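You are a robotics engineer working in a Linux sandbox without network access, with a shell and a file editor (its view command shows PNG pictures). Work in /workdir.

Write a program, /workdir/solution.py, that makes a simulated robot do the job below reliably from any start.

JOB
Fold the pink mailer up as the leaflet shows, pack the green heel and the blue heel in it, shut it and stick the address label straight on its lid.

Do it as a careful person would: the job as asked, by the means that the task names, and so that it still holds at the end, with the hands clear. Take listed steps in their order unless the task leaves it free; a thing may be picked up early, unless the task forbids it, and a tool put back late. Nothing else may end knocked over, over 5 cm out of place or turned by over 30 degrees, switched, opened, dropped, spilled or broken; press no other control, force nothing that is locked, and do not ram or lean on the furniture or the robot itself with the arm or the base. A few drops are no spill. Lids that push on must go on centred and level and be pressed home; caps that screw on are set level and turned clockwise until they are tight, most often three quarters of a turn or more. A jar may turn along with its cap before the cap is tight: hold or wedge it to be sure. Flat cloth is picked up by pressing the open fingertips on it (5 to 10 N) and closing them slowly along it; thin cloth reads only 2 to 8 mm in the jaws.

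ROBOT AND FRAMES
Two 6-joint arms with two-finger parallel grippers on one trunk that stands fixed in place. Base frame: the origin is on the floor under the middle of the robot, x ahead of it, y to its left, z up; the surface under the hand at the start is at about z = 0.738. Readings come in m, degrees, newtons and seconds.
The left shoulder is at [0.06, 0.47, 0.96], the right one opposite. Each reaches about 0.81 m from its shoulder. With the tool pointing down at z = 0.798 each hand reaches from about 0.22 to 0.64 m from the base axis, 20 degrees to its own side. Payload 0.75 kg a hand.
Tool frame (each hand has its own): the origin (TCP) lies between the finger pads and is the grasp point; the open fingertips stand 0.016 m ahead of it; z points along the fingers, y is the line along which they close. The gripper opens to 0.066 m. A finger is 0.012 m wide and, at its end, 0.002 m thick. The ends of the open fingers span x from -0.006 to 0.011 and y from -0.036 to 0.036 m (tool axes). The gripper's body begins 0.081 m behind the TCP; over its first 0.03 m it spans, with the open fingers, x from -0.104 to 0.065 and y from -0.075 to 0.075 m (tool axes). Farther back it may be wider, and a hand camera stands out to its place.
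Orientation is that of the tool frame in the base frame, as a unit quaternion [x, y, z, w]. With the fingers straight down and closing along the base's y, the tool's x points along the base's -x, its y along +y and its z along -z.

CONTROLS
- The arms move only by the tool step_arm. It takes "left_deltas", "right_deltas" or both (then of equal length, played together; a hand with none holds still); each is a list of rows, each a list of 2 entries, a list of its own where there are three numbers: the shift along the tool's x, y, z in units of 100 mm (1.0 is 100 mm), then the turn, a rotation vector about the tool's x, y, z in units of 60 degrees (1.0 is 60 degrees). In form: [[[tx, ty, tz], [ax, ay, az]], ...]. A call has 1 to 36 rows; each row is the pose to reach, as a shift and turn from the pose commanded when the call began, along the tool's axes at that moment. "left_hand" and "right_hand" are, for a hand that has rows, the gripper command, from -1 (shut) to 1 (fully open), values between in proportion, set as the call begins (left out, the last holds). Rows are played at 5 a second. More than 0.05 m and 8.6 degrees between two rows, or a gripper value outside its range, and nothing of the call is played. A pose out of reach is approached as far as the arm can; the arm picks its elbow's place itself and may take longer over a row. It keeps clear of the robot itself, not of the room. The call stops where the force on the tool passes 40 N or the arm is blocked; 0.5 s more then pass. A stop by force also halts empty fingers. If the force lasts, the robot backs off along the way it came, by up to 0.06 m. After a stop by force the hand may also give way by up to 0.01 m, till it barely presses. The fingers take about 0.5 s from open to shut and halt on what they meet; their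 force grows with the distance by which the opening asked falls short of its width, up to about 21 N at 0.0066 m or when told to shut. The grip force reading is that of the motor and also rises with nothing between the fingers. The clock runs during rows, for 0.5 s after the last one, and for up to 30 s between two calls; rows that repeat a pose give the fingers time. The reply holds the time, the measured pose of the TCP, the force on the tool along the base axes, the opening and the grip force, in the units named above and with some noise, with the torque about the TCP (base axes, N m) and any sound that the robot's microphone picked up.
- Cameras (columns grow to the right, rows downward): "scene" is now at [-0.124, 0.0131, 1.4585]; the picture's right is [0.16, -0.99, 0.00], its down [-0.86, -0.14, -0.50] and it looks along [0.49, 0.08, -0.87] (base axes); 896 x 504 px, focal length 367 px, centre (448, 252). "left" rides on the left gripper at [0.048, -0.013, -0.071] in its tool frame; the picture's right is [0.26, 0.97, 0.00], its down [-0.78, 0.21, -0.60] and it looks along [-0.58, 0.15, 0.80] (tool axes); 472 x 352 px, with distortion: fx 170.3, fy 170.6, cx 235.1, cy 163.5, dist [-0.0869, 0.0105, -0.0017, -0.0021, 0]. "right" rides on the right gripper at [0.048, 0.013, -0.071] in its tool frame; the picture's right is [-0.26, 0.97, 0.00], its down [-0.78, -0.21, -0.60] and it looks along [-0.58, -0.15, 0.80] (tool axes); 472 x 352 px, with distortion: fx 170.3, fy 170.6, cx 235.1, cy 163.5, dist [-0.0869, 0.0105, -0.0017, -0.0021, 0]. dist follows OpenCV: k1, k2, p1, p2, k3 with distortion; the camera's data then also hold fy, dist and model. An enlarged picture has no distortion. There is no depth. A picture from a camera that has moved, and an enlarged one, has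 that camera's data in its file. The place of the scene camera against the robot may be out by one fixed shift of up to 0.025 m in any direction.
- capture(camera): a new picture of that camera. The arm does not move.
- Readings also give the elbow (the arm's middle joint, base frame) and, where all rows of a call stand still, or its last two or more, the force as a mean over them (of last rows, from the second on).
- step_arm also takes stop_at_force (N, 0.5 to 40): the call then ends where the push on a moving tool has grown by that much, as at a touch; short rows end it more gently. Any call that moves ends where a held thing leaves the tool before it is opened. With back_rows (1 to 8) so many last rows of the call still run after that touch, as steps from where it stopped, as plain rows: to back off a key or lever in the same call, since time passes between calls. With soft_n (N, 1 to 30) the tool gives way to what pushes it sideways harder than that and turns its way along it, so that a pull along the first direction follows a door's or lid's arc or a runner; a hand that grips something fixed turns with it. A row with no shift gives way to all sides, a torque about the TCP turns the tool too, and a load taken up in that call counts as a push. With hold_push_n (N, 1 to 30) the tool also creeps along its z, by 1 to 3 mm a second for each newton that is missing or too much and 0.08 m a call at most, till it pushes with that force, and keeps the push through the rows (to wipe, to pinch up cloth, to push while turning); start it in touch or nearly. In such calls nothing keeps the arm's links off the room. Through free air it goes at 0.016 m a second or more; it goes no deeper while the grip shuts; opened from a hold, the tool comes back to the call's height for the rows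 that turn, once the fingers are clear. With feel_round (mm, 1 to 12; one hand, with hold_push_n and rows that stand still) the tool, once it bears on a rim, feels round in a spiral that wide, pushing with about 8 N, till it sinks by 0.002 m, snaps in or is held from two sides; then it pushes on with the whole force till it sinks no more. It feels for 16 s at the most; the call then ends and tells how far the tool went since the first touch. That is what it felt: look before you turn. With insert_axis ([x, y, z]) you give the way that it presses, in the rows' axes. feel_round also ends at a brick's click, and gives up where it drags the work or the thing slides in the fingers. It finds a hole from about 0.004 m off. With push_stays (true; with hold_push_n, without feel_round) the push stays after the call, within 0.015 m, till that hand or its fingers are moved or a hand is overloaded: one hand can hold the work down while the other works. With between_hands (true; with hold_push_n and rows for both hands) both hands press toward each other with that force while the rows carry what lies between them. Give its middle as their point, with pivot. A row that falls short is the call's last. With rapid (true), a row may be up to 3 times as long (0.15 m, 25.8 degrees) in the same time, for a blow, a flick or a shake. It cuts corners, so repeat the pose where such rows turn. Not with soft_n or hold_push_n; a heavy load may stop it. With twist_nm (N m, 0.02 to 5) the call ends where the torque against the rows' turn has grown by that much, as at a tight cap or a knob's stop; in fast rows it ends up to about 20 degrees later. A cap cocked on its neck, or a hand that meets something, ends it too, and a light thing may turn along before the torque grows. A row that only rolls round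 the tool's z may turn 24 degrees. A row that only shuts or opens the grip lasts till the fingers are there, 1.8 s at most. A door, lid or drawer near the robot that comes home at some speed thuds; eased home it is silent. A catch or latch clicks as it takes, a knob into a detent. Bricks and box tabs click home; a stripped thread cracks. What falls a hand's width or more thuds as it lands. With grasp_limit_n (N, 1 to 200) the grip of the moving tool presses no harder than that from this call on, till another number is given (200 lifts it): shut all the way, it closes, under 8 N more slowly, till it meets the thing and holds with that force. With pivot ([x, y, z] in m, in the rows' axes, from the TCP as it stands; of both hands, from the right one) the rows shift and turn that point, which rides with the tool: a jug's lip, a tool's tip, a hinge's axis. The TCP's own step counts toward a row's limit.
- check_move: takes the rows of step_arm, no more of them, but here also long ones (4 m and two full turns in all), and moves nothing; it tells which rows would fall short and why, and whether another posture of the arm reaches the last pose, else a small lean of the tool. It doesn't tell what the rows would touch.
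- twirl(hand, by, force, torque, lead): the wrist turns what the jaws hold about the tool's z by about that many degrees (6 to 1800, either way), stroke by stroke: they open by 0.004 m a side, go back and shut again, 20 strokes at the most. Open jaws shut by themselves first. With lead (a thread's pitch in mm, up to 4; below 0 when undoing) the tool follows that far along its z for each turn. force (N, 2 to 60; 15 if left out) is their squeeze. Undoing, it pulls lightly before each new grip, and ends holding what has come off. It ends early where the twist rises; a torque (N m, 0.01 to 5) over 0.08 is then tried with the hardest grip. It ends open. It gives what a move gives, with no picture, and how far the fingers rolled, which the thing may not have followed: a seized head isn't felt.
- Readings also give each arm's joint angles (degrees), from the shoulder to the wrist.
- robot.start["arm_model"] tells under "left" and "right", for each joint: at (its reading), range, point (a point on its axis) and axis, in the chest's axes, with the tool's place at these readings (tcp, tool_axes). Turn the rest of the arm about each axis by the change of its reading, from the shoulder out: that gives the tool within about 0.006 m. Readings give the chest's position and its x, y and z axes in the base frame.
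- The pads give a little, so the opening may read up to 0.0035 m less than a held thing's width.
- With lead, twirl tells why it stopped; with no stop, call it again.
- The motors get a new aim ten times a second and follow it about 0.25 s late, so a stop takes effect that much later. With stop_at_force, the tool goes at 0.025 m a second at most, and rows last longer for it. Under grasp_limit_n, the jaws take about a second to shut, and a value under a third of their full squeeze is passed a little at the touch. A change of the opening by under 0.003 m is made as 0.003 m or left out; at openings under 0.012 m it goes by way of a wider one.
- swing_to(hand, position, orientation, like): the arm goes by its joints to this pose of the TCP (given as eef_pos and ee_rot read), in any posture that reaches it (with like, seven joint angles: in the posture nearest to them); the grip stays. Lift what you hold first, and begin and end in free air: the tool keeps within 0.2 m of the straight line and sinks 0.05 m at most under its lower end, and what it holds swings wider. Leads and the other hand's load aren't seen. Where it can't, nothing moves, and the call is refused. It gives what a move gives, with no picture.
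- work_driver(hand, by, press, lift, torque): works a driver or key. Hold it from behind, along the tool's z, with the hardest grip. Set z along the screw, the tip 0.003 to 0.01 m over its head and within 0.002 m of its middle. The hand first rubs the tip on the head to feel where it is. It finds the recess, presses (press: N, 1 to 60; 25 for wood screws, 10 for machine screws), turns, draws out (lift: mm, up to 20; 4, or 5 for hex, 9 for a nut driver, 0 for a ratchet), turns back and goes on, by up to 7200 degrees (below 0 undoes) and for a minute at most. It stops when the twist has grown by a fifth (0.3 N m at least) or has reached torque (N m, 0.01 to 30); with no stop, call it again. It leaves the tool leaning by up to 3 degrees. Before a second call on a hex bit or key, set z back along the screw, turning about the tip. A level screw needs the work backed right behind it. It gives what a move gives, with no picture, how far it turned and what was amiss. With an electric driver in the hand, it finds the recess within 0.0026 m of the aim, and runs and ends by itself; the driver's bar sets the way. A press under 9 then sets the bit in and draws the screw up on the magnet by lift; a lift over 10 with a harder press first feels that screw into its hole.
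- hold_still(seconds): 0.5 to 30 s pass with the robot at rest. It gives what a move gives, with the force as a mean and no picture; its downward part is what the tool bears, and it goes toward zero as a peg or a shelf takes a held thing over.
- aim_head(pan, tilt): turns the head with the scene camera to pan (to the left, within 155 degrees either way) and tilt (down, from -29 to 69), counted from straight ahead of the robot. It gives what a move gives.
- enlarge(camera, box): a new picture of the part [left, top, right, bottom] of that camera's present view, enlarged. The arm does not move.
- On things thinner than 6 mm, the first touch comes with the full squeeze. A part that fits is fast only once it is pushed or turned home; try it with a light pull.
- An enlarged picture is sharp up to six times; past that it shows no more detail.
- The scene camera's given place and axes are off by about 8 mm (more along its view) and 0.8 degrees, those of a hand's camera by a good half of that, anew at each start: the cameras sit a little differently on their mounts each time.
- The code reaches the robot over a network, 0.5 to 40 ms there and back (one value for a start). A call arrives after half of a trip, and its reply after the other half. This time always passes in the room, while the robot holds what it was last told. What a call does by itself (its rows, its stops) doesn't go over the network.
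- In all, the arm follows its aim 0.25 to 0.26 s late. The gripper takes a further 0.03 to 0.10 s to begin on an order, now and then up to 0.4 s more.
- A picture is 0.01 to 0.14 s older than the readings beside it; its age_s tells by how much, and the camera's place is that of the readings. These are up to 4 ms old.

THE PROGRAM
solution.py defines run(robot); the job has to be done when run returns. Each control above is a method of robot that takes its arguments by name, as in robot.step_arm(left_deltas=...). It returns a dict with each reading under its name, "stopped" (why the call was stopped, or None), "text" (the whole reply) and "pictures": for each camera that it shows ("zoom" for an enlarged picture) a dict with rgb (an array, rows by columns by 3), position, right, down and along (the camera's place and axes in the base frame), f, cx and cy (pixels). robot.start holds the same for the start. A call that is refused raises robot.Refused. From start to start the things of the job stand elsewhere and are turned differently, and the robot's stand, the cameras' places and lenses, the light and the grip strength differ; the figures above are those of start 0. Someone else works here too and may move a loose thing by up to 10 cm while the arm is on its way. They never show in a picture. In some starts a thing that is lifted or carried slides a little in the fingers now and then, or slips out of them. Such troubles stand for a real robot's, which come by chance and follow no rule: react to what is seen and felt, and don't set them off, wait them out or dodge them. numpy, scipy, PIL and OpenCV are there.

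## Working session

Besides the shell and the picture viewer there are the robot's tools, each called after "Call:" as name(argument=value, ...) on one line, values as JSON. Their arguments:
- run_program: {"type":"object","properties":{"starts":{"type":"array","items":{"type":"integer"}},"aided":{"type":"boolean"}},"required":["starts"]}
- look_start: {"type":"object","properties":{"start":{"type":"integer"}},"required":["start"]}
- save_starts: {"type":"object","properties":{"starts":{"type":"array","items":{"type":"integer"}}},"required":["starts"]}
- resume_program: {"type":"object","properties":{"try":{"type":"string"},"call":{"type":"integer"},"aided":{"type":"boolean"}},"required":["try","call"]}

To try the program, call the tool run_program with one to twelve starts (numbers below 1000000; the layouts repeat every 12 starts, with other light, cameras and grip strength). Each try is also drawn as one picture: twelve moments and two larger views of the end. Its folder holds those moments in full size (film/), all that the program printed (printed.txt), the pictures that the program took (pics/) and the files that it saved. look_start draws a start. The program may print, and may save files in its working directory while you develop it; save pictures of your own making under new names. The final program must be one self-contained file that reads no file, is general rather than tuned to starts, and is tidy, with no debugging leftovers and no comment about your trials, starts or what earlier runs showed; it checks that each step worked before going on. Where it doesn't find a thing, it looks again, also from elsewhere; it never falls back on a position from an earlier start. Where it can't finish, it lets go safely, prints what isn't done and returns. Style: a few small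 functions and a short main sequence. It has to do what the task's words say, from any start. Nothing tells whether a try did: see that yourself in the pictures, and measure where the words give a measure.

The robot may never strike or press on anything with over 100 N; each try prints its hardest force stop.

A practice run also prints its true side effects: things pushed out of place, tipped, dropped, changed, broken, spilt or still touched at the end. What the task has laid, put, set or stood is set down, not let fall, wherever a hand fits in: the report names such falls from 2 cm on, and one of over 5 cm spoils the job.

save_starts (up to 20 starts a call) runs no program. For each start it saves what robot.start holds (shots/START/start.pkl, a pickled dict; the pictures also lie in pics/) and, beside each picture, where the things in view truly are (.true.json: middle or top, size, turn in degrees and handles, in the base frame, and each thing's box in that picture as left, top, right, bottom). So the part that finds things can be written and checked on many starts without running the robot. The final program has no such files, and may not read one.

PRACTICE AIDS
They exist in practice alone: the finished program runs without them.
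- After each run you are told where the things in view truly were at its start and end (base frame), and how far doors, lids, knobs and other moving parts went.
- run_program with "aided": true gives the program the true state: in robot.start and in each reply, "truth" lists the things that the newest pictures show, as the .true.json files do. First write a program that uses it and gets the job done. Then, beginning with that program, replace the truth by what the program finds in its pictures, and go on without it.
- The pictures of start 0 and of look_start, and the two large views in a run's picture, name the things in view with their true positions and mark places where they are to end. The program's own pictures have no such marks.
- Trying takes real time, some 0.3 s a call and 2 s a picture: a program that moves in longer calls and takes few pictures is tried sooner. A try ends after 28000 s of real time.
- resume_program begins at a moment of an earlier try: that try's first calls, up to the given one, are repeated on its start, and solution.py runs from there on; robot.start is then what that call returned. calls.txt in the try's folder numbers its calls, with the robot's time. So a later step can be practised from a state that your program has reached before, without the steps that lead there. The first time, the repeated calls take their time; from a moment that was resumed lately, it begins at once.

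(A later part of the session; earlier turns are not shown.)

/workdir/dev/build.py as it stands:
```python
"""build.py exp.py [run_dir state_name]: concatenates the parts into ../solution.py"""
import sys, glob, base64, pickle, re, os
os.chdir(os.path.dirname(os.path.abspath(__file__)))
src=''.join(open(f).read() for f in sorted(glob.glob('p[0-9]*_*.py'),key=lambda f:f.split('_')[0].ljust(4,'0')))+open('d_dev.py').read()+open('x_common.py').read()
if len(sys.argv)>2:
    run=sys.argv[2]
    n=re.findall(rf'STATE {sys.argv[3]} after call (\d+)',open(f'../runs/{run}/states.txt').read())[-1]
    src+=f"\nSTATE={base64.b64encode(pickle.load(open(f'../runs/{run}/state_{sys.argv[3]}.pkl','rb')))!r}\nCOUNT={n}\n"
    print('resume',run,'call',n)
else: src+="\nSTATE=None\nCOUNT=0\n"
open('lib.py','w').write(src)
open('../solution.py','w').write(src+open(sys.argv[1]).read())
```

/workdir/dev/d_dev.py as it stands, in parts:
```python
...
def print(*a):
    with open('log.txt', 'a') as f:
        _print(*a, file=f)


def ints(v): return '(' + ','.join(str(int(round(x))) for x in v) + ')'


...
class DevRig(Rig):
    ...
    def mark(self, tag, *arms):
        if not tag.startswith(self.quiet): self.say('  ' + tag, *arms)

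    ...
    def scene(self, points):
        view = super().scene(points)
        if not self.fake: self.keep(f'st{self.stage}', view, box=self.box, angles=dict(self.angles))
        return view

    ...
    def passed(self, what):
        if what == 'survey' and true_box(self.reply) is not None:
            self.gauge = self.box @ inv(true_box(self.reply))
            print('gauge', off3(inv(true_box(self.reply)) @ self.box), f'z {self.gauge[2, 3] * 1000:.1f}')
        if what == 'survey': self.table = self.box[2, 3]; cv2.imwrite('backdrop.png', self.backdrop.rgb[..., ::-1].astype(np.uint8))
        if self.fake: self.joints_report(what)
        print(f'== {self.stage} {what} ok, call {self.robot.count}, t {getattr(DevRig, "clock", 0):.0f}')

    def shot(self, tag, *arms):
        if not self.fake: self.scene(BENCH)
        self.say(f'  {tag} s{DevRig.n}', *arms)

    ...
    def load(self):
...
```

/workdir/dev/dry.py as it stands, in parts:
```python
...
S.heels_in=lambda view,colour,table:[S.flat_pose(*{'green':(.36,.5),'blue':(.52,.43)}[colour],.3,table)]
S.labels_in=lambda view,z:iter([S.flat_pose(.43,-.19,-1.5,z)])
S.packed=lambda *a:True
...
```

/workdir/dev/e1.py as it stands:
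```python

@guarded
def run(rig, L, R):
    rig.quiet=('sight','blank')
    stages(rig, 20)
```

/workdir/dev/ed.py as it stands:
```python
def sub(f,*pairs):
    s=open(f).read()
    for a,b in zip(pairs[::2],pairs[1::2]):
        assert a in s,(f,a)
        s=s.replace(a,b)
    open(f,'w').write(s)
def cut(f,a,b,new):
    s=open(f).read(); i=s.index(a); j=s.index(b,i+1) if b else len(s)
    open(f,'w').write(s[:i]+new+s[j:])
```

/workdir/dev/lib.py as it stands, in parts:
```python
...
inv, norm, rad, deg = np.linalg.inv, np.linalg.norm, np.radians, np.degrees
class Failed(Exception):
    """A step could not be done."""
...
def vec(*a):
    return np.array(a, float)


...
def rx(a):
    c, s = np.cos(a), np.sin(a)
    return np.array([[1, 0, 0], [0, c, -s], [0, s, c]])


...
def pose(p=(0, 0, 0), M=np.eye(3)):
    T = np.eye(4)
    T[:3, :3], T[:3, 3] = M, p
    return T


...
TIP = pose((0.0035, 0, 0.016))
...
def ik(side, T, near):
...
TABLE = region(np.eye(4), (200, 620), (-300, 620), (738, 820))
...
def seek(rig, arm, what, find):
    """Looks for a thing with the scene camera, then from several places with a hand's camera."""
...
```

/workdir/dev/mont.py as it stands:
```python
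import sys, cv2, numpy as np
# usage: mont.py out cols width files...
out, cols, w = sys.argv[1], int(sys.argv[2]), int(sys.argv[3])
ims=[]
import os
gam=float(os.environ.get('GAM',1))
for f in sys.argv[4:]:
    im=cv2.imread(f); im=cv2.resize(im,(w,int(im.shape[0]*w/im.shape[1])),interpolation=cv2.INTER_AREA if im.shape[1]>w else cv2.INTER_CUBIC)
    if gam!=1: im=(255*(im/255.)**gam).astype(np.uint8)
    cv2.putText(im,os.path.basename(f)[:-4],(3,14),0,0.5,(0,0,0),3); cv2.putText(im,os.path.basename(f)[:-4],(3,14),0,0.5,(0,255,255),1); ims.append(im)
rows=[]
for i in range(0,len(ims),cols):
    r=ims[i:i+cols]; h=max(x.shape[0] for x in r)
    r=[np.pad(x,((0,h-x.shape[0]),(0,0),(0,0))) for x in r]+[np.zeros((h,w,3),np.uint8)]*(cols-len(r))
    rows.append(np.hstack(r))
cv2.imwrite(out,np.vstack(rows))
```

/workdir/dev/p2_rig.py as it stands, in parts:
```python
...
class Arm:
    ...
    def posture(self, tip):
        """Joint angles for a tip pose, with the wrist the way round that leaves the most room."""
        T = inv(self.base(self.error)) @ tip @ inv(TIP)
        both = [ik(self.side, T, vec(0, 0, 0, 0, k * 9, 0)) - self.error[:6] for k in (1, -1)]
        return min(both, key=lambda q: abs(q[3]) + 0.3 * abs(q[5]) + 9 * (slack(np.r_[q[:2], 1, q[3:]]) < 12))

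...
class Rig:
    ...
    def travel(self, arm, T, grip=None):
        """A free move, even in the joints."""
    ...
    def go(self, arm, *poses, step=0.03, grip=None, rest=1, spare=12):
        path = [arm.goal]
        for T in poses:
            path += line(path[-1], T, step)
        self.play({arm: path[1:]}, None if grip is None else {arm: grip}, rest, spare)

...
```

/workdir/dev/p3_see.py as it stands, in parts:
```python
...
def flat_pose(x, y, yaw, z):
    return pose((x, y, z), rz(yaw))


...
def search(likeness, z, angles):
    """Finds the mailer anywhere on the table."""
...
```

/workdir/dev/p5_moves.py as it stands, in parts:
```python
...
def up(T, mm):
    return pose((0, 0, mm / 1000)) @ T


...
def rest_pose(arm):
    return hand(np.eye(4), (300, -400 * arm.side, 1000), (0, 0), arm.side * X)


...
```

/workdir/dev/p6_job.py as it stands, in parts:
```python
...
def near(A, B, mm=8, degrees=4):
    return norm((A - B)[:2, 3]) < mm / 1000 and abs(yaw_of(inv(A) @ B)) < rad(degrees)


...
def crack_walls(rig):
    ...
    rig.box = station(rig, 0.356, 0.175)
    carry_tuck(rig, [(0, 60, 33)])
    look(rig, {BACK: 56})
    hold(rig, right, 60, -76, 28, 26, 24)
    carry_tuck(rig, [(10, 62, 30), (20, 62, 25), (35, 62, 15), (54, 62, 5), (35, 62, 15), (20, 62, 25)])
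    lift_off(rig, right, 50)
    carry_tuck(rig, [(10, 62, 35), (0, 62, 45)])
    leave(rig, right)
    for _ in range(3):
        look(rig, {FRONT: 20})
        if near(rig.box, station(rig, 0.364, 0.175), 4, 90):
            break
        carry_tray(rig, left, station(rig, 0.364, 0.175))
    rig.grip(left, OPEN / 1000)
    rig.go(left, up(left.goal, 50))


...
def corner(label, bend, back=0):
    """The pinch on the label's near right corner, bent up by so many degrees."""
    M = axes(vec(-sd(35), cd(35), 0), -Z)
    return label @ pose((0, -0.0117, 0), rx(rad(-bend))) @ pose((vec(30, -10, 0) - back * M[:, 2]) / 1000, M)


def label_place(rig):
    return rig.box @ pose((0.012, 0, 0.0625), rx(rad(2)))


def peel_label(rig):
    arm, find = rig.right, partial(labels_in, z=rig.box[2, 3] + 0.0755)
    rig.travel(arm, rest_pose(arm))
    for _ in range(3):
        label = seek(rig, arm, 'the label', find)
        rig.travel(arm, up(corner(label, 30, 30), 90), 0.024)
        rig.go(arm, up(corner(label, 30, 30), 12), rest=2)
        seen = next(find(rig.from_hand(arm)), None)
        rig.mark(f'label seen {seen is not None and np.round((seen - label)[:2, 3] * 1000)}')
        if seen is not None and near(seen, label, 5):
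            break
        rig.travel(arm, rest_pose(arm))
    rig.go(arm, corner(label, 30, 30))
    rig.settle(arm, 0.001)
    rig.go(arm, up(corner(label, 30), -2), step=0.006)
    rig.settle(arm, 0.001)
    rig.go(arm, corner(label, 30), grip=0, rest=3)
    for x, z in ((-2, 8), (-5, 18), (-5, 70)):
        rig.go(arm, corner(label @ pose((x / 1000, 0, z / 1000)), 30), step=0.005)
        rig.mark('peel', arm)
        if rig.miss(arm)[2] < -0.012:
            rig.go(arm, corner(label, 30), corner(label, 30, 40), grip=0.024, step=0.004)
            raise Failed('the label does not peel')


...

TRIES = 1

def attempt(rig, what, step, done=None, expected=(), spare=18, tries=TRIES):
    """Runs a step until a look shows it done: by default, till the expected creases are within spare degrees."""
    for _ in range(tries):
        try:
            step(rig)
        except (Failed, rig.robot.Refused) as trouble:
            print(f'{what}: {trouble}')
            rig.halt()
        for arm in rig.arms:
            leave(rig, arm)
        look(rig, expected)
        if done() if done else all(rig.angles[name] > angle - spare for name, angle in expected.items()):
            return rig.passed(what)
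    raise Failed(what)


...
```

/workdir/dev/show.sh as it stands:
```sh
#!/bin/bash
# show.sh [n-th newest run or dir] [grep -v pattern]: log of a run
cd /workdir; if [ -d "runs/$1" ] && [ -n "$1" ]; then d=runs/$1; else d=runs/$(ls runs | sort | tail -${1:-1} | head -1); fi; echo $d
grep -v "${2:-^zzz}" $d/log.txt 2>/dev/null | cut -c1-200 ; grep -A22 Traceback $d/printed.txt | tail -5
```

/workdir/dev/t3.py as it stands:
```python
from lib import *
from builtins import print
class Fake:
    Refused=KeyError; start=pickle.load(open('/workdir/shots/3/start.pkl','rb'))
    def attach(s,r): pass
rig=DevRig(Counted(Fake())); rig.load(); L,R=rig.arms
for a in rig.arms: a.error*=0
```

```bash
cd /workdir/dev; python3 - <<'E'
from ed import *
sub('dry.py',"S.labels_in=lambda view,z:iter([S.flat_pose(.43,-.19,-1.5,z)])","""LAB=[(0.539, -0.195, -77.0), (0.425, -0.22, -77.0), (0.418, -0.128, -87.0), (0.428, -0.192, -121.0), (0.427, -0.138, -90.0), (0.445, -0.222, -82.0), (0.458, -0.162, -107.0), (0.353, -0.206, -87.0), (0.41, -0.137, -108.0), (0.488, -0.182, -100.0), (0.493, -0.153, -60.0), (0.438, -0.143, -79.0)][int(os.environ.get('LAB',11))]
S.labels_in=lambda view,z:iter([S.flat_pose(*LAB[:2],S.rad(LAB[2]),z)])""")
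E
python3 build.py e1.py 087_start11 18
cat > /tmp/a.py <<'E'
import sys; sys.path.insert(0,'/workdir/dev')
from t3 import *
LAB=[(0.539, -0.195, -77.0), (0.425, -0.22, -77.0), (0.418, -0.128, -87.0), (0.428, -0.192, -121.0), (0.427, -0.138, -90.0), (0.445, -0.222, -82.0), (0.458, -0.162, -107.0), (0.353, -0.206, -87.0), (0.41, -0.137, -108.0), (0.488, -0.182, -100.0), (0.493, -0.153, -60.0), (0.438, -0.143, -79.0)]
def Q(T): return ints(deg(ik(1,T@inv(TIP),vec(0,0,0,0,-9,0))))
for x,y,a in LAB:
    l=flat_pose(x,y,rad(a),.815)
    print((x,y,a),Q(up(corner(l,30,60),15)),Q(corner(l,30)),Q(up(corner(l,30),40)),Q(up(corner(l,30),70)))
def held(place, tilt, height=0):
    return corner(up(place, height) @ pose((0, 0.035, 0), rx(rad(-tilt))) @ pose((0, -0.035, 0)), 34 - tilt)
p=label_place(rig)
print(Q(held(p,34,60)),Q(held(p,34,20)),Q(held(p,4)), ints(deg(R.posture(rest_pose(R)))))
E
cd /tmp; python3 a.py
```

```text
resume 087_start11 call 552
(0.539, -0.195, -77.0) (8,23,129,-58,-48,-46) (14,34,119,-51,-46,-49) (14,27,120,-55,-42,-42) (14,22,120,-60,-40,-36)
(0.425, -0.22, -77.0) (6,12,154,-52,-57,-60) (16,26,144,-40,-58,-65) (16,16,145,-44,-51,-57) (16,8,145,-49,-46,-50)
(0.418, -0.128, -87.0) (44,13,151,3,-50,-72) (44,27,139,2,-52,-72) (44,18,140,2,-43,-73) (44,11,140,3,-37,-73)
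(0.428, -0.192, -121.0) (70,17,143,72,-58,-93) (60,28,136,59,-57,-87) (60,19,137,64,-53,-95) (60,13,137,68,-50,-103)
(0.427, -0.138, -90.0) (45,13,151,7,-50,-74) (43,27,139,5,-52,-73) (43,18,140,6,-44,-74) (43,11,140,7,-37,-75)
(0.445, -0.222, -82.0) (10,13,153,-42,-55,-61) (18,26,143,-33,-56,-65) (18,16,144,-36,-49,-59) (18,9,144,-41,-43,-53)
(0.458, -0.162, -107.0) (55,16,145,40,-50,-85) (49,28,134,33,-51,-82) (49,20,135,36,-45,-88) (49,14,135,41,-40,-93)
(0.353, -0.206, -87.0) (38,8,171,-4,-64,-72) (40,24,159,-2,-69,-72) (40,10,160,-3,-56,-71) (40,0,160,-3,-45,-71)
(0.41, -0.137, -108.0) (69,16,145,57,-54,-90) (61,28,135,46,-54,-85) (61,19,136,51,-49,-92) (61,13,136,56,-45,-99)
(0.488, -0.182, -100.0) (38,15,146,12,-48,-76) (37,28,134,9,-49,-75) (37,20,135,11,-41,-77) (37,14,135,12,-35,-78)
(0.493, -0.153, -60.0) (8,26,123,-78,-54,-38) (15,35,115,-70,-51,-41) (15,29,116,-74,-50,-34) (15,24,116,-78,-49,-28)
(0.438, -0.143, -79.0) (27,15,148,-27,-50,-63) (32,28,136,-22,-51,-65) (32,19,137,-24,-44,-61) (32,13,137,-28,-38,-57)
(66,32,99,64,-28,-119) (66,38,99,56,-31,-109) (67,43,99,50,-34,-102) (15,-20,119,0,81,105)
```

```bash
cd /workdir/dev; J=1 python3 dry.py 2>&1 | tail -12 | cut -c1-200; python3 - <<'E'
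import pickle,numpy as np
L=pickle.load(open('/workdir/runs/087_start11/log.pkl','rb'))
for d in L[-22:]:
    if 'right' in d: print(np.degrees(d['right'][0]).round())
E
```

```text
# the label l q3>92 |q4|<52 q5 30..61 q6 -114..24 q2<37
# the label r q3>99 |q4|<62 q5 -51..83 q6 -118..124 q2<43
s 72.8
18 leave<stick_label r plate 5(85,-70,109)
[ 15. -20. 120.  -1.  82. 105.]
[ 29.   6. 140. -38. -33. -50.]
[ 29.  23. 141. -27. -48. -64.]
[ 15. -20. 119.  -1.  83. 105.]
[ 29.   6. 140. -38. -33. -50.]
[ 29.  23. 141. -27. -48. -64.]
[ 15. -20. 120.  -1.  83. 105.]
[ 29.   6. 140. -38. -33. -50.]
[ 29.  23. 140. -28. -48. -63.]
[ 15. -20. 119.  -1.  83. 105.]
[ 29.  26. 140. 153.  54. 115.]
[ 29.  26. 140. 153.  54. 115.]
[ 29.  25. 140. 152.  53. 116.]
[ 29.  25. 140. 153.  54. 115.]
[ 29.  26. 140. 154.  54. 115.]
[ 31.  30. 134. 155.  52. 115.]
[ 31.  30. 134. 156.  52. 115.]
[ 31.  29. 134. 155.  52. 116.]
[ 32.  28. 135. 155.  50. 116.]
[ 32.  26. 135. 155.  48. 117.]
[ 32.  15. 135. 150.  40. 123.]
```

```bash
cd /workdir/dev; python3 - <<'E'
from ed import *
cut('p6_job.py',"    for _ in range(3):\n        label = seek","    rig.go(arm, corner(label, 30, 30))","""    label = seek(rig, arm, 'the label', find)
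    rig.travel(arm, up(corner(label, 30, 40), 90), 0.024)
    rig.go(arm, up(corner(label, 30, 40), 20))
    seen = next(find(rig.scene(TABLE)), label)
    rig.mark(f'label seen {seen is not label and np.round((seen - label)[:2, 3] * 1000)}')
    if not near(seen, label):
        raise Failed('the label has been moved')
""")
E
python3 build.py e1.py 087_start11 18
```

```text
resume 087_start11 call 552
```

Call:
resume_program(try="087_start11", call=552, aided=true)

```text
start 11: the program ran to its end; ended at 1074 s after 42 calls; force stops 0; side effects: none; picture: runs/088_start11/film.png
truly, at the start (base frame, m): pink mailer middle [0.337, 0.186, 0.733], turned -118.0 degrees; green heel middle [0.36, 0.471, 0.741], turned 0.0 degrees; pink mailer inside top [0.34, 0.184, 0.735], turned -118.0 degrees; blue heel middle [0.436, 0.503, 0.741], turned 100.0 degrees; address label middle [0.438, -0.143, 0.807], turned -79.0 degrees; pink mailer right wall top middle [0.264, 0.052, 0.733], turned to 0.0 degrees (shut 90.0, open 0.0); pink mailer right outer wall middle [0.28, 0.081, 0.733], turned to -0.0 degrees (shut 90.0, open 0.0); pink mailer right inner wall middle [0.249, 0.022, 0.733], turned to 0.0 degrees (shut 90.0, open 0.0); pink mailer right back ear middle [0.358, 0.051, 0.733], turned to 0.0 degrees (shut 90.0, open 0.0); pink mailer right front ear middle [0.212, 0.13, 0.733], turned to -0.0 degrees (shut 90.0, open 0.0); pink mailer back wall middle [0.411, 0.146, 0.733], turned to -0.0 degrees (shut 90.0, open 0.0); pink mailer right lid wing middle [0.437, 0.019, 0.733], turned to 0.0 degrees (shut 90.0, open 0.0); pink mailer front wall middle [0.262, 0.226, 0.733], turned to 0.0 degrees (shut 90.0, open 0.0); pink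 mailer lid middle [0.484, 0.107, 0.733], turned to -0.0 degrees (shut 90.0, open 0.0); pink mailer left front ear middle [0.315, 0.321, 0.733], turned to -0.0 degrees (shut 90.0, open 0.0); pink mailer left inner wall middle [0.425, 0.35, 0.733], turned to 0.0 degrees (shut 90.0, open 0.0)
truly, at the end (base frame, m): pink mailer middle [0.404, 0.081, 0.733], turned -94.0 degrees; address label middle [0.402, 0.066, 0.794], turned -95.0 degrees; pink mailer left wall top middle [0.409, 0.166, 0.794], turned to 87.2 degrees (shut 90.0, open 0.0); pink mailer right wall top middle [0.399, -0.004, 0.795], turned to 85.5 degrees (shut 90.0, open 0.0); pink mailer right front ear middle [0.368, -0.002, 0.763], turned to 89.5 degrees (shut 90.0, open 0.0); pink mailer left outer wall middle [0.41, 0.17, 0.764], turned to 89.5 degrees (shut 90.0, open 0.0); pink mailer left front ear middle [0.379, 0.168, 0.763], turned to 89.5 degrees (shut 90.0, open 0.0); pink mailer right outer wall middle [0.398, -0.007, 0.764], turned to 89.6 degrees (shut 90.0, open 0.0); pink mailer left lid wing middle [0.41, 0.158, 0.77], turned to 89.0 degrees (shut 90.0, open 0.0); pink mailer left inner wall middle [0.409, 0.162, 0.765], turned to 92.1 degrees (shut 90.0, open 0.0); pink mailer right inner wall middle [0.399, 0.0, 0.765], turned to 93.9 degrees (shut 90.0, open 0.0); pink mailer right lid wing middle [0.4, 0.004, 0.769], turned to 89.0 degrees (shut 90.0, open 0.0); label feeder middle [0.485, -0.134, 0.769], turned -78.0 degrees; medium bare heel middle [0.272, -0.3, 0.741], turned 71.0 degrees; pink mailer lid middle [0.404, 0.081, 0.792], turned to 91.4 degrees (shut 90.0, open 0.0); large bare heel middle [0.377, -0.298, 0.743], turned -74.0 degrees
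truly, parts that move: pink mailer right wall top turns from 90 (shut) to 0 (open) degrees: 0 at the start, 0 to 86.1 on the way, 85.5 at the end; pink mailer right outer wall turns from 90 (shut) to 0 (open) degrees: -0 at the start, -0 to 89.6 on the way, 89.6 at the end; pink mailer right inner wall turns from 90 (shut) to 0 (open) degrees: 0 at the start, 0 to 93.9 on the way, 93.9 at the end; pink mailer right back ear turns from 90 (shut) to 0 (open) degrees: 0 at the start, 0 to 0 on the way, 0 at the end; pink mailer right front ear turns from 90 (shut) to 0 (open) degrees: -0 at the start, -0 to 89.5 on the way, 89.5 at the end; pink mailer back wall turns from 90 (shut) to 0 (open) degrees: -0 at the start, -0 to 91.3 on the way, 91.2 at the end; pink mailer right lid wing turns from 90 (shut) to 0 (open) degrees: 0 at the start, -0.5 to 95.7 on the way, 89 at the end; pink mailer front wall turns from 90 (shut) to 0 (open) degrees: 0 at the start, 0 to 89.4 on the way, 89.2 at the end
```

```bash
cd /workdir/dev; ./show.sh; cd ../runs/088*; python3 ../../dev/mont.py /tmp/m.png 2 700 s002*.png s003*.png s004*.png s005*.png
```

```text
runs/088_start11
  label seen [ 0. -0.] | lt87 | off 0.1 -0.1 0.1
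  peel | r (259,31,81) m(2,1,-7) F(-8,13,-10) w0.0 g20.9 | lt87 rt86 | off 0.2 -0.2 0.0
  peel | r (254,29,98) m(0,0,-1) F(-2,4,-5) w0.0 g21.1 | lt87 rt86 | off 0.2 -0.2 0.0
  peel | r (252,28,150) m(-2,-2,0) F(-1,1,-5) w0.0 g21.0 | lt87 rt86 | off 0.2 -0.2 0.0
  laid False | r (42,-20,72) m(0,0,0) F(-2,0,-3) w0.0 g21.1 | L91 T88 lt87 rt86 | off 0.2 0.1 -0.1
  dab | l (1,10,65) m(-3,-2,-1) F(-2,0,8) w23.7 g0.1 | L92 T88 lt87 rt86 | off 0.2 0.1 -0.1
  dab | l (-21,-1,64) m(-5,-1,-2) F(-1,-2,9) w45.5 g0.0 | L92 T88 lt87 rt86 | off 2.2 3.4 -0.5
  dab | l (-20,0,64) m(-4,0,-1) F(-2,-1,10) w0.0 g15.3 | L92 T88 lt87 rt86 | off 1.0 2.0 0.1
  dab | l (9,10,65) m(-3,-2,-1) F(-8,-5,14) w23.7 g0.1 | L92 T88 lt87 rt86 | off 2.9 5.2 -1.4
  dab | l (38,12,65) m(-2,0,-1) F(-1,1,10) w23.5 g0.0 | L92 T88 lt87 rt86 | off 3.3 5.2 -1.5
  dab | l (8,-25,63) m(-4,-2,-2) F(-1,0,8) w10.3 g0.1 | L91 T88 lt87 rt86 | off 3.0 1.5 -2.1
  dab | l (36,-27,63) m(-4,-4,-2) F(-5,-3,10) w10.1 g0.1 | L91 T88 lt87 rt86 | off 3.9 2.2 -2.1
 look s4 0s cover 0.76 moved 3.9 2.0 -2.0 err -0.5 -0.3 0.2 ri87/94
== 18 the label ok, call 594, t 1074
```

View /tmp/m.png

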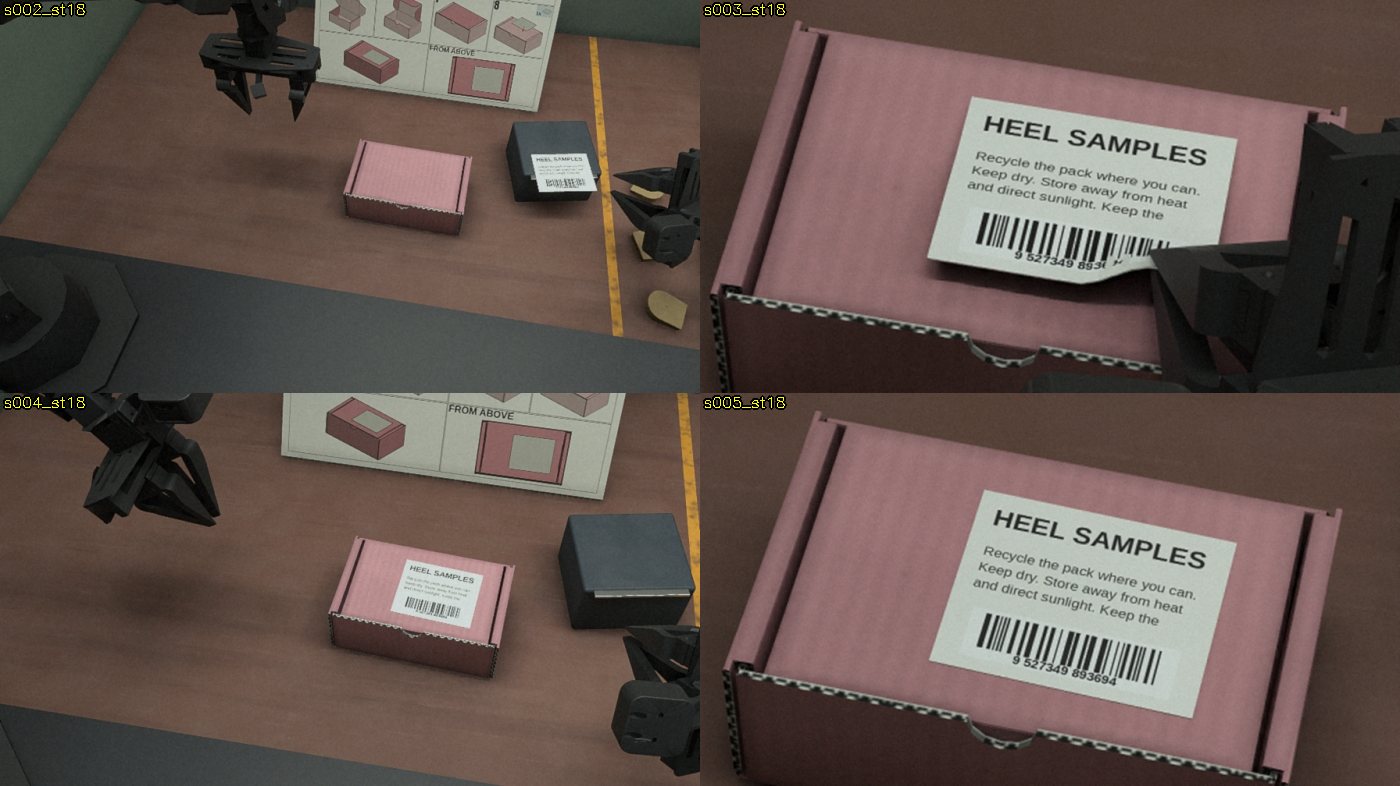

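```bash
cd /workdir/dev
cat > sum.py <<'E'
"""sum.py N: one line per run + troubles"""
import sys,os,re
runs=sorted(os.listdir('/workdir/runs'))[-int(sys.argv[1]):]
for r in runs:
    try: L=open(f'/workdir/runs/{r}/log.txt').read().split('\n')
    except FileNotFoundError: print(r,'no log'); continue
    st=0; out=[]
    for i,l in enumerate(L):
        if l.startswith('=='): st=int(l.split()[1])+1; last=l
        elif l.startswith(('gauge','   ~')) or 'click' in l or not l: pass
        elif l.startswith(' look'):
            m=re.search(r'err (\S+) (\S+) (\S+)',l)
            if m and (max(abs(float(m[1])),abs(float(m[2])))>3 or abs(float(m[3]))>1.5): out.append(f'{i}:[{st}]{l[:110]}')
        elif not l.startswith('  ') or l.startswith('   !'): out.append(f'{i}:[{st}] {l.strip()[:130]}')
    print('#',r,last if st else '')
    for o in out[:int(os.environ.get('N',7))]: print('  ',o)
    os.system(f'grep -A30 Traceback /workdir/runs/{r}/printed.txt | tail -4')
E
python3 - <<'E'
from ed import *
sub('p6_job.py',"TRIES = 1","TRIES = 2","""            return rig.passed(what)
""","""            return rig.passed(what)
        rig.again(what)
""")
sub('d_dev.py',"    def shot(self","    def again(self, what):\n        if what != 'placing the mailer': print('AGAIN', what)\n\n    def shot(self")
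E
python3 build.py e1.py
python3 - <<'E'
import cv2,numpy as np,glob
ims=[]
for s in range(12):
    im=cv2.imread(sorted(glob.glob(f'/workdir/shots/{s}/pics/*scene.png'))[0]); ims.append(cv2.resize(im[0:200,280:680],None,fx=.9,fy=.9,interpolation=cv2.INTER_AREA))
cv2.imwrite('/tmp/m.png',np.vstack([np.hstack(ims[i:i+4]) for i in (0,4,8)]))
E
```

```text
(no output)
```

View /tmp/m.png

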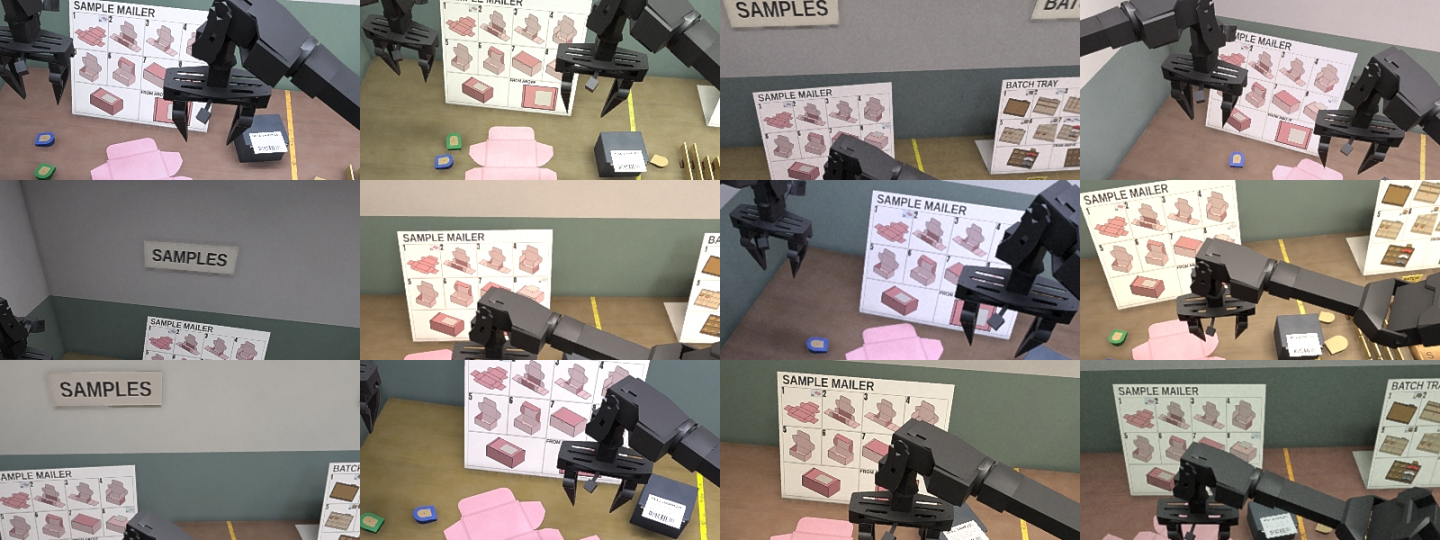

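Call:
run_program(starts=[0,1,2,9], aided=true)

```text
start 0: the program ran to its end; ended at 360 s after 209 calls; force stops 0; side effects: none; picture: runs/089_start0/film.png
truly, at the start (base frame, m): pink mailer middle [0.304, 0.075, 0.739], turned -66.0 degrees; green heel middle [0.401, 0.393, 0.747], turned 170.0 degrees; pink mailer inside top [0.308, 0.076, 0.741], turned -66.0 degrees; blue heel middle [0.52, 0.429, 0.747], turned -83.0 degrees; address label middle [0.539, -0.195, 0.813], turned -77.0 degrees; pink mailer right front ear middle [0.272, -0.058, 0.739], turned to -0.0 degrees (shut 90.0, open 0.0); pink mailer left lid wing middle [0.418, 0.233, 0.739], turned to 0.0 degrees (shut 90.0, open 0.0); pink mailer left back ear middle [0.336, 0.208, 0.739], turned to 0.0 degrees (shut 90.0, open 0.0); pink mailer right outer wall middle [0.352, -0.034, 0.739], turned to -0.0 degrees (shut 90.0, open 0.0); pink mailer front wall middle [0.227, 0.041, 0.739], turned to 0.0 degrees (shut 90.0, open 0.0); pink mailer right wall top middle [0.366, -0.065, 0.739], turned to 0.0 degrees (shut 90.0, open 0.0); pink mailer right inner wall middle [0.38, -0.096, 0.739], turned to 0.0 degrees (shut 90.0, open 0.0); pink mailer left inner wall middle [0.229, 0.245, 0.739], turned to 0.0 degrees (shut 90.0, open 0.0); pink mailer left wall top middle [0.243, 0.214, 0.739], turned to 0.0 degrees (shut 90.0, open 0.0); pink mailer left outer wall middle [0.256, 0.184, 0.739], turned to -0.0 degrees (shut 90.0, open 0.0); pink mailer right back ear middle [0.424, 0.009, 0.739], turned to 0.0 degrees (shut 90.0, open 0.0)
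truly, at the end (base frame, m): pink mailer middle [0.282, 0.211, 0.739], turned -115.0 degrees; green heel middle [0.365, 0.5, 0.747], turned -180.0 degrees; pink mailer inside top [0.286, 0.209, 0.741], turned -115.0 degrees; blue heel middle [0.52, 0.429, 0.747], turned -83.0 degrees; address label middle [0.539, -0.195, 0.813], turned -77.0 degrees; pink mailer right inner wall middle [0.203, 0.042, 0.741], turned to 1.2 degrees (shut 90.0, open 0.0); pink mailer right lid wing middle [0.342, 0.072, 0.836], turned to 0.2 degrees (shut 90.0, open 0.0); pink mailer right wall top middle [0.217, 0.072, 0.74], turned to 1.1 degrees (shut 90.0, open 0.0); pink mailer right back ear middle [0.299, 0.083, 0.764], turned to -1.3 degrees (shut 90.0, open 0.0); pink mailer right outer wall middle [0.232, 0.103, 0.739], turned to 0.4 degrees (shut 90.0, open 0.0); pink mailer right front ear middle [0.163, 0.147, 0.751], turned to 0.3 degrees (shut 90.0, open 0.0); pink mailer lid middle [0.384, 0.162, 0.836], turned to 1.1 degrees (shut 90.0, open 0.0); pink mailer tuck flap middle [0.421, 0.145, 0.904], turned to -0.9 degrees (shut 90.0, open 0.0); pink mailer back wall middle [0.346, 0.181, 0.765], turned to 58.2 degrees (shut 90.0, open 0.0); pink mailer front wall middle [0.208, 0.245, 0.751], turned to 23.1 degrees (shut 90.0, open 0.0); pink mailer left lid wing middle [0.427, 0.252, 0.836], turned to 0.1 degrees (shut 90.0, open 0.0)
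truly, parts that move: pink mailer right front ear turns from 90 (shut) to 0 (open) degrees: -0 at the start, -0 to 0.3 on the way, 0.3 at the end; pink mailer left lid wing turns from 90 (shut) to 0 (open) degrees: 0 at the start, 0 to 0.1 on the way, 0.1 at the end; pink mailer left back ear turns from 90 (shut) to 0 (open) degrees: 0 at the start, 0 to 0.1 on the way, 0.1 at the end; pink mailer right outer wall turns from 90 (shut) to 0 (open) degrees: -0 at the start, -9.4 to 3.4 on the way, 0.4 at the end; pink mailer front wall turns from 90 (shut) to 0 (open) degrees: 0 at the start, 0 to 26.9 on the way, 23.1 at the end; pink mailer right wall top turns from 90 (shut) to 0 (open) degrees: 0 at the start, 0 to 8.6 on the way, 1.1 at the end; pink mailer right inner wall turns from 90 (shut) to 0 (open) degrees: 0 at the start, 0 to 1.3 on the way, 1.2 at the end; pink mailer left inner wall turns from 90 (shut) to 0 (open) degrees: 0 at the start, 0 to 0 on the way, -0 at the end

start 1: the program ran to its end; ended at 849 s after 487 calls; force stops 1, the hardest at 40 N; side effects: none; picture: runs/089_start1/film.png
truly, at the start (base frame, m): pink mailer middle [0.28, 0.078, 0.738], turned -79.0 degrees; green heel middle [0.448, 0.291, 0.746], turned 17.0 degrees; pink mailer inside top [0.284, 0.079, 0.739], turned -79.0 degrees; blue heel middle [0.368, 0.299, 0.746], turned -74.0 degrees; address label middle [0.425, -0.22, 0.812], turned -77.0 degrees; pink mailer left lid wing middle [0.426, 0.207, 0.738], turned to 0.0 degrees (shut 90.0, open 0.0); pink mailer right wall top middle [0.309, -0.072, 0.738], turned to 0.0 degrees (shut 90.0, open 0.0); pink mailer left back ear middle [0.342, 0.201, 0.738], turned to 0.0 degrees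 (shut 90.0, open 0.0); pink mailer right outer wall middle [0.302, -0.039, 0.738], turned to -0.0 degrees (shut 90.0, open 0.0); pink mailer right back ear middle [0.382, -0.013, 0.738], turned to 0.0 degrees (shut 90.0, open 0.0); pink mailer right inner wall middle [0.315, -0.105, 0.738], turned to 0.0 degrees (shut 90.0, open 0.0); pink mailer left inner wall middle [0.245, 0.261, 0.738], turned to 0.0 degrees (shut 90.0, open 0.0); pink mailer right front ear middle [0.219, -0.044, 0.738], turned to -0.0 degrees (shut 90.0, open 0.0); pink mailer right lid wing middle [0.464, 0.012, 0.738], turned to 0.0 degrees (shut 90.0, open 0.0); label feeder middle [0.472, -0.209, 0.774], turned -77.0 degrees; pink mailer left wall top middle [0.252, 0.228, 0.738], turned to 0.0 degrees (shut 90.0, open 0.0)
truly, at the end (base frame, m): pink mailer middle [0.348, 0.114, 0.738], turned -91.0 degrees; green heel middle [0.355, 0.493, 0.746], turned -179.0 degrees; pink mailer inside top [0.352, 0.114, 0.739], turned -91.0 degrees; blue heel middle [0.454, 0.49, 0.746], turned 3.0 degrees; address label middle [0.425, -0.22, 0.812], turned -77.0 degrees; pink mailer right inner wall middle [0.347, -0.038, 0.797], turned to 7.4 degrees (shut 90.0, open 0.0); pink mailer right lid wing middle [0.406, 0.014, 0.852], turned to 0.6 degrees (shut 90.0, open 0.0); pink mailer right wall top middle [0.347, -0.031, 0.765], turned to 48.3 degrees (shut 90.0, open 0.0); pink mailer left lid wing middle [0.409, 0.213, 0.852], turned to 0.0 degrees (shut 90.0, open 0.0); pink mailer left inner wall middle [0.35, 0.3, 0.74], turned to 0.7 degrees (shut 90.0, open 0.0); pink mailer right front ear middle [0.315, 0.03, 0.769], turned to 90.9 degrees (shut 90.0, open 0.0); pink mailer right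 outer wall middle [0.347, -0.002, 0.75], turned to 22.8 degrees (shut 90.0, open 0.0); pink mailer left wall top middle [0.35, 0.267, 0.738], turned to 0.9 degrees (shut 90.0, open 0.0); pink mailer right back ear middle [0.38, 0.025, 0.768], turned to 81.1 degrees (shut 90.0, open 0.0); pink mailer left front ear middle [0.317, 0.199, 0.769], turned to 90.9 degrees (shut 90.0, open 0.0); pink mailer left outer wall middle [0.35, 0.233, 0.738], turned to 0.4 degrees (shut 90.0, open 0.0)
truly, parts that move: pink mailer left lid wing turns from 90 (shut) to 0 (open) degrees: 0 at the start, 0 to 0 on the way, 0 at the end; pink mailer right wall top turns from 90 (shut) to 0 (open) degrees: 0 at the start, -0.4 to 94.3 on the way, 48.3 at the end; pink mailer left back ear turns from 90 (shut) to 0 (open) degrees: 0 at the start, -33.7 to 158.5 on the way, 81 at the end; pink mailer right outer wall turns from 90 (shut) to 0 (open) degrees: -0 at the start, -1 to 90.4 on the way, 22.8 at the end; pink mailer right back ear turns from 90 (shut) to 0 (open) degrees: 0 at the start, -33.7 to 158.5 on the way, 81.1 at the end; pink mailer right inner wall turns from 90 (shut) to 0 (open) degrees: 0 at the start, 0 to 23 on the way, 7.4 at the end; pink mailer left inner wall turns from 90 (shut) to 0 (open) degrees: 0 at the start, 0 to 0.7 on the way, 0.7 at the end; pink mailer right front ear turns from 90 (shut) to 0 (open) degrees: -0 at the start, -32.1 to 172 on the way, 90.9 at the end

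start 2: the program ran to its end; ended at 1067 s after 579 calls; force stops 0; side effects: none; picture: runs/089_start2/film.png
truly, at the start (base frame, m): pink mailer middle [0.23, 0.229, 0.745], turned -90.0 degrees; green heel middle [0.47, 0.399, 0.753], turned 98.0 degrees; pink mailer inside top [0.234, 0.229, 0.746], turned -90.0 degrees; blue heel middle [0.392, 0.496, 0.753], turned 48.0 degrees; address label middle [0.418, -0.128, 0.819], turned -87.0 degrees; pink mailer right inner wall middle [0.229, 0.043, 0.745], turned to 0.0 degrees (shut 90.0, open 0.0); pink mailer right wall top middle [0.229, 0.076, 0.745], turned to 0.0 degrees (shut 90.0, open 0.0); pink mailer right back ear middle [0.313, 0.119, 0.745], turned to 0.0 degrees (shut 90.0, open 0.0); pink mailer right outer wall middle [0.23, 0.11, 0.745], turned to -0.0 degrees (shut 90.0, open 0.0); pink mailer right lid wing middle [0.398, 0.128, 0.745], turned to 0.0 degrees (shut 90.0, open 0.0); pink mailer right front ear middle [0.147, 0.12, 0.745], turned to -0.0 degrees (shut 90.0, open 0.0); pink mailer back wall middle [0.315, 0.228, 0.745], turned to -0.0 degrees (shut 90.0, open 0.0); pink mailer lid middle [0.398, 0.228, 0.745], turned to -0.0 degrees (shut 90.0, open 0.0); label feeder middle [0.466, -0.126, 0.781], turned -87.0 degrees; pink mailer front wall middle [0.146, 0.229, 0.745], turned to -0.0 degrees (shut 90.0, open 0.0); pink mailer left inner wall middle [0.231, 0.415, 0.745], turned to 0.0 degrees (shut 90.0, open 0.0)
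truly, at the end (base frame, m): pink mailer middle [0.411, 0.082, 0.745], turned -93.0 degrees; green heel middle [0.403, 0.055, 0.756], turned -2.0 degrees; pink mailer inside top [0.415, 0.082, 0.746], turned -93.0 degrees; blue heel middle [0.404, 0.116, 0.756], turned -3.0 degrees; address label middle [0.406, 0.073, 0.806], turned -93.0 degrees; pink mailer left wall top middle [0.415, 0.167, 0.806], turned to 87.3 degrees (shut 90.0, open 0.0); pink mailer right wall top middle [0.407, -0.003, 0.806], turned to 86.3 degrees (shut 90.0, open 0.0); pink mailer right front ear middle [0.376, -0.002, 0.774], turned to 89.5 degrees (shut 90.0, open 0.0); pink mailer left outer wall middle [0.415, 0.17, 0.776], turned to 89.5 degrees (shut 90.0, open 0.0); pink mailer left front ear middle [0.384, 0.168, 0.774], turned to 89.5 degrees (shut 90.0, open 0.0); pink mailer right outer wall middle [0.407, -0.007, 0.776], turned to 89.6 degrees (shut 90.0, open 0.0); pink mailer left lid wing middle [0.416, 0.159, 0.781], turned to 89.0 degrees (shut 90.0, open 0.0); pink mailer left inner wall middle [0.415, 0.163, 0.776], turned to 92.0 degrees (shut 90.0, open 0.0); pink mailer right inner wall middle [0.407, 0.001, 0.776], turned to 93.0 degrees (shut 90.0, open 0.0); pink mailer right lid wing middle [0.408, 0.005, 0.781], turned to 89.0 degrees (shut 90.0, open 0.0); label feeder middle [0.465, -0.126, 0.781], turned -87.0 degrees
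truly, parts that move: pink mailer right inner wall turns from 90 (shut) to 0 (open) degrees: 0 at the start, 0 to 111.1 on the way, 93 at the end; pink mailer right wall top turns from 90 (shut) to 0 (open) degrees: 0 at the start, -0.4 to 95.7 on the way, 86.3 at the end; pink mailer right back ear turns from 90 (shut) to 0 (open) degrees: 0 at the start, -29.8 to 157.3 on the way, 89.5 at the end; pink mailer right outer wall turns from 90 (shut) to 0 (open) degrees: -0 at the start, -0.5 to 90.4 on the way, 89.6 at the end; pink mailer right lid wing turns from 90 (shut) to 0 (open) degrees: 0 at the start, 0 to 95.6 on the way, 89 at the end; pink mailer right front ear turns from 90 (shut) to 0 (open) degrees: -0 at the start, -28.1 to 172 on the way, 89.5 at the end; pink mailer back wall turns from 90 (shut) to 0 (open) degrees: -0 at the start, -0 to 149.1 on the way, 91.1 at the end; pink mailer lid turns from 90 (shut) to 0 (open) degrees: -0 at the start, -7.1 to 91.5 on the way, 91.5 at the end

start 9: the program ran to its end; ended at 134 s after 72 calls; force stops 0; side effects: none; picture: runs/089_start9/film.png
truly, at the start (base frame, m): pink mailer middle [0.273, 0.095, 0.748], turned -54.0 degrees; green heel middle [0.329, 0.494, 0.756], turned 84.0 degrees; pink mailer inside top [0.276, 0.098, 0.749], turned -54.0 degrees; blue heel middle [0.386, 0.374, 0.756], turned 122.0 degrees; address label middle [0.488, -0.182, 0.822], turned -100.0 degrees; pink mailer right outer wall middle [0.343, -0.001, 0.748], turned to -0.0 degrees (shut 90.0, open 0.0); pink mailer right wall top middle [0.363, -0.028, 0.748], turned to 0.0 degrees (shut 90.0, open 0.0); pink mailer right inner wall middle [0.382, -0.055, 0.748], turned to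 0.0 degrees (shut 90.0, open 0.0); pink mailer right back ear middle [0.404, 0.056, 0.748], turned to 0.0 degrees (shut 90.0, open 0.0); pink mailer right front ear middle [0.27, -0.041, 0.748], turned to -0.0 degrees (shut 90.0, open 0.0); pink mailer back wall middle [0.342, 0.145, 0.748], turned to -0.0 degrees (shut 90.0, open 0.0); pink mailer front wall middle [0.205, 0.046, 0.748], turned to 0.0 degrees (shut 90.0, open 0.0); pink mailer right lid wing middle [0.467, 0.114, 0.748], turned to 0.0 degrees (shut 90.0, open 0.0); pink mailer lid middle [0.409, 0.194, 0.748], turned to -0.0 degrees (shut 90.0, open 0.0); label feeder middle [0.535, -0.191, 0.784], turned -100.0 degrees; pink mailer left outer wall middle [0.203, 0.192, 0.748], turned to -0.0 degrees (shut 90.0, open 0.0)
truly, at the end (base frame, m): pink mailer middle [0.273, 0.095, 0.748], turned -54.0 degrees; green heel middle [0.329, 0.494, 0.756], turned 84.0 degrees; pink mailer inside top [0.276, 0.098, 0.749], turned -54.0 degrees; blue heel middle [0.455, 0.501, 0.756], turned -178.0 degrees; address label middle [0.488, -0.182, 0.822], turned -100.0 degrees; medium bare heel middle [0.267, -0.385, 0.756], turned 74.0 degrees; long divider middle [0.387, -0.453, 0.763], turned 4.0 degrees; large bare heel middle [0.372, -0.379, 0.757], turned -71.0 degrees; long divider middle [0.388, -0.483, 0.763], turned 4.0 degrees; short divider middle [0.39, -0.513, 0.763], turned 4.0 degrees; divider rack middle [0.389, -0.498, 0.754], turned -86.0 degrees; short divider middle [0.392, -0.543, 0.763], turned 4.0 degrees; small bare heel middle [0.477, -0.372, 0.754], turned -116.0 degrees; pink mailer left inner wall middle [0.164, 0.246, 0.748], turned to 0.0 degrees (shut 90.0, open 0.0); pink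 mailer left wall top middle [0.183, 0.219, 0.748], turned to 0.0 degrees (shut 90.0, open 0.0); pink mailer left back ear middle [0.276, 0.232, 0.748], turned to 0.0 degrees (shut 90.0, open 0.0)
truly, parts that move: pink mailer right outer wall turns from 90 (shut) to 0 (open) degrees: -0 at the start, -0 to -0 on the way, -0 at the end; pink mailer right wall top turns from 90 (shut) to 0 (open) degrees: 0 at the start, 0 to 0 on the way, 0 at the end; pink mailer right inner wall turns from 90 (shut) to 0 (open) degrees: 0 at the start, 0 to 0 on the way, 0 at the end; pink mailer right back ear turns from 90 (shut) to 0 (open) degrees: 0 at the start, 0 to 0 on the way, 0 at the end; pink mailer right front ear turns from 90 (shut) to 0 (open) degrees: -0 at the start, -0 to -0 on the way, -0 at the end; pink mailer back wall turns from 90 (shut) to 0 (open) degrees: -0 at the start, -0 to -0 on the way, -0 at the end; pink mailer front wall turns from 90 (shut) to 0 (open) degrees: 0 at the start, 0 to 0 on the way, 0 at the end; pink mailer right lid wing turns from 90 (shut) to 0 (open) degrees: 0 at the start, 0 to 0 on the way, 0 at the end
```

```bash
cd /workdir/dev; python3 sum.py 4
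```

```text
# 089_start0 == 4 creasing the walls ok, call 195, t 333
   53:[4] look s21 0s cover 0.79 moved -1.0 12.0 0.0 err -0.7 -6.4 -0.3 F32/23 T19/-3
   58:[5] ! right hand out of reach, approached as far as the arm can: row 3 (row 3: the arm would meet the robot's body; short by 0.01 m an
   59:[5] the back wall: a pose was out of reach
   61:[5] AGAIN the back wall
   62:[5] ! right hand out of reach, approached as far as the arm can: row 3 (row 3: the arm would meet the robot's body; short by 0.013 m a
   63:[5] the back wall: a pose was out of reach
   65:[5] AGAIN the back wall
# 089_start1 == 10 the left front ear ok, call 399, t 694
   10:[2] ! stopped in row 3 (left hand): the held thing left the tool; the commanded pose is now the measured one
   11:[2] ! stopped in row 1 (left hand): the held thing left the tool; the commanded pose is now the measured one
   71:[7] ! right hand out of reach, approached as far as the arm can: row 6 (row 6: joint 2 at its end (1 is at the shoulder); short by 0.0
   72:[7] the right back ear: a pose was out of reach
   74:[7] AGAIN the right back ear
   109:[11] ! stopped in row 5 (right hand): the force on the tool passed its limit at 40 N (the readings are from after the stop); the comman
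   110:[11] the right side: stopped in row 5 (right hand): the force on the tool passed its limit at 40 N (the readings are from after the sto
# 089_start2 == 18 the label ok, call 579, t 1067
   97:[11] look s29 0s cover 0.96 moved -0.5 -2.0 -0.5 err -3.1 -1.2 -0.6 ro88 rt87 ri88
   117:[12] look s31 0s cover 0.93 moved -5.1 -2.7 -1.0 err -3.1 -3.0 -0.5 lbe82/90 lo106/90 lt90 li90
   122:[13] look s36 0s cover 0.88 moved 0.5 0.0 -0.0 err -2.6 -3.1 -0.4 T14/5
   127:[14] look s40 0s cover 0.86 moved -3.0 -1.5 -0.8 err -3.2 -3.5 -0.1 T14/5
   143:[15] look s43 0s cover 0.52 moved 0.0 -14.5 -2.0 err -2.4 -3.9 0.4 L46 T18/5 lo106/90 lw86 rw85
# 089_start9 == 0 survey ok, call 51, t 98
   6:[1] ! the left upper arm leant on something, up to 43 N
   7:[1] ! hardest press of base, trunk or arm so far: 43 N
   8:[1] ! stopped in row 12 (left hand): the arm was blocked (upper arm on something outside); the commanded pose is now the measured one
   9:[1] FAILED stopped in row 12 (left hand): the arm was blocked (upper arm on something outside); the commanded pose is now the measured
```

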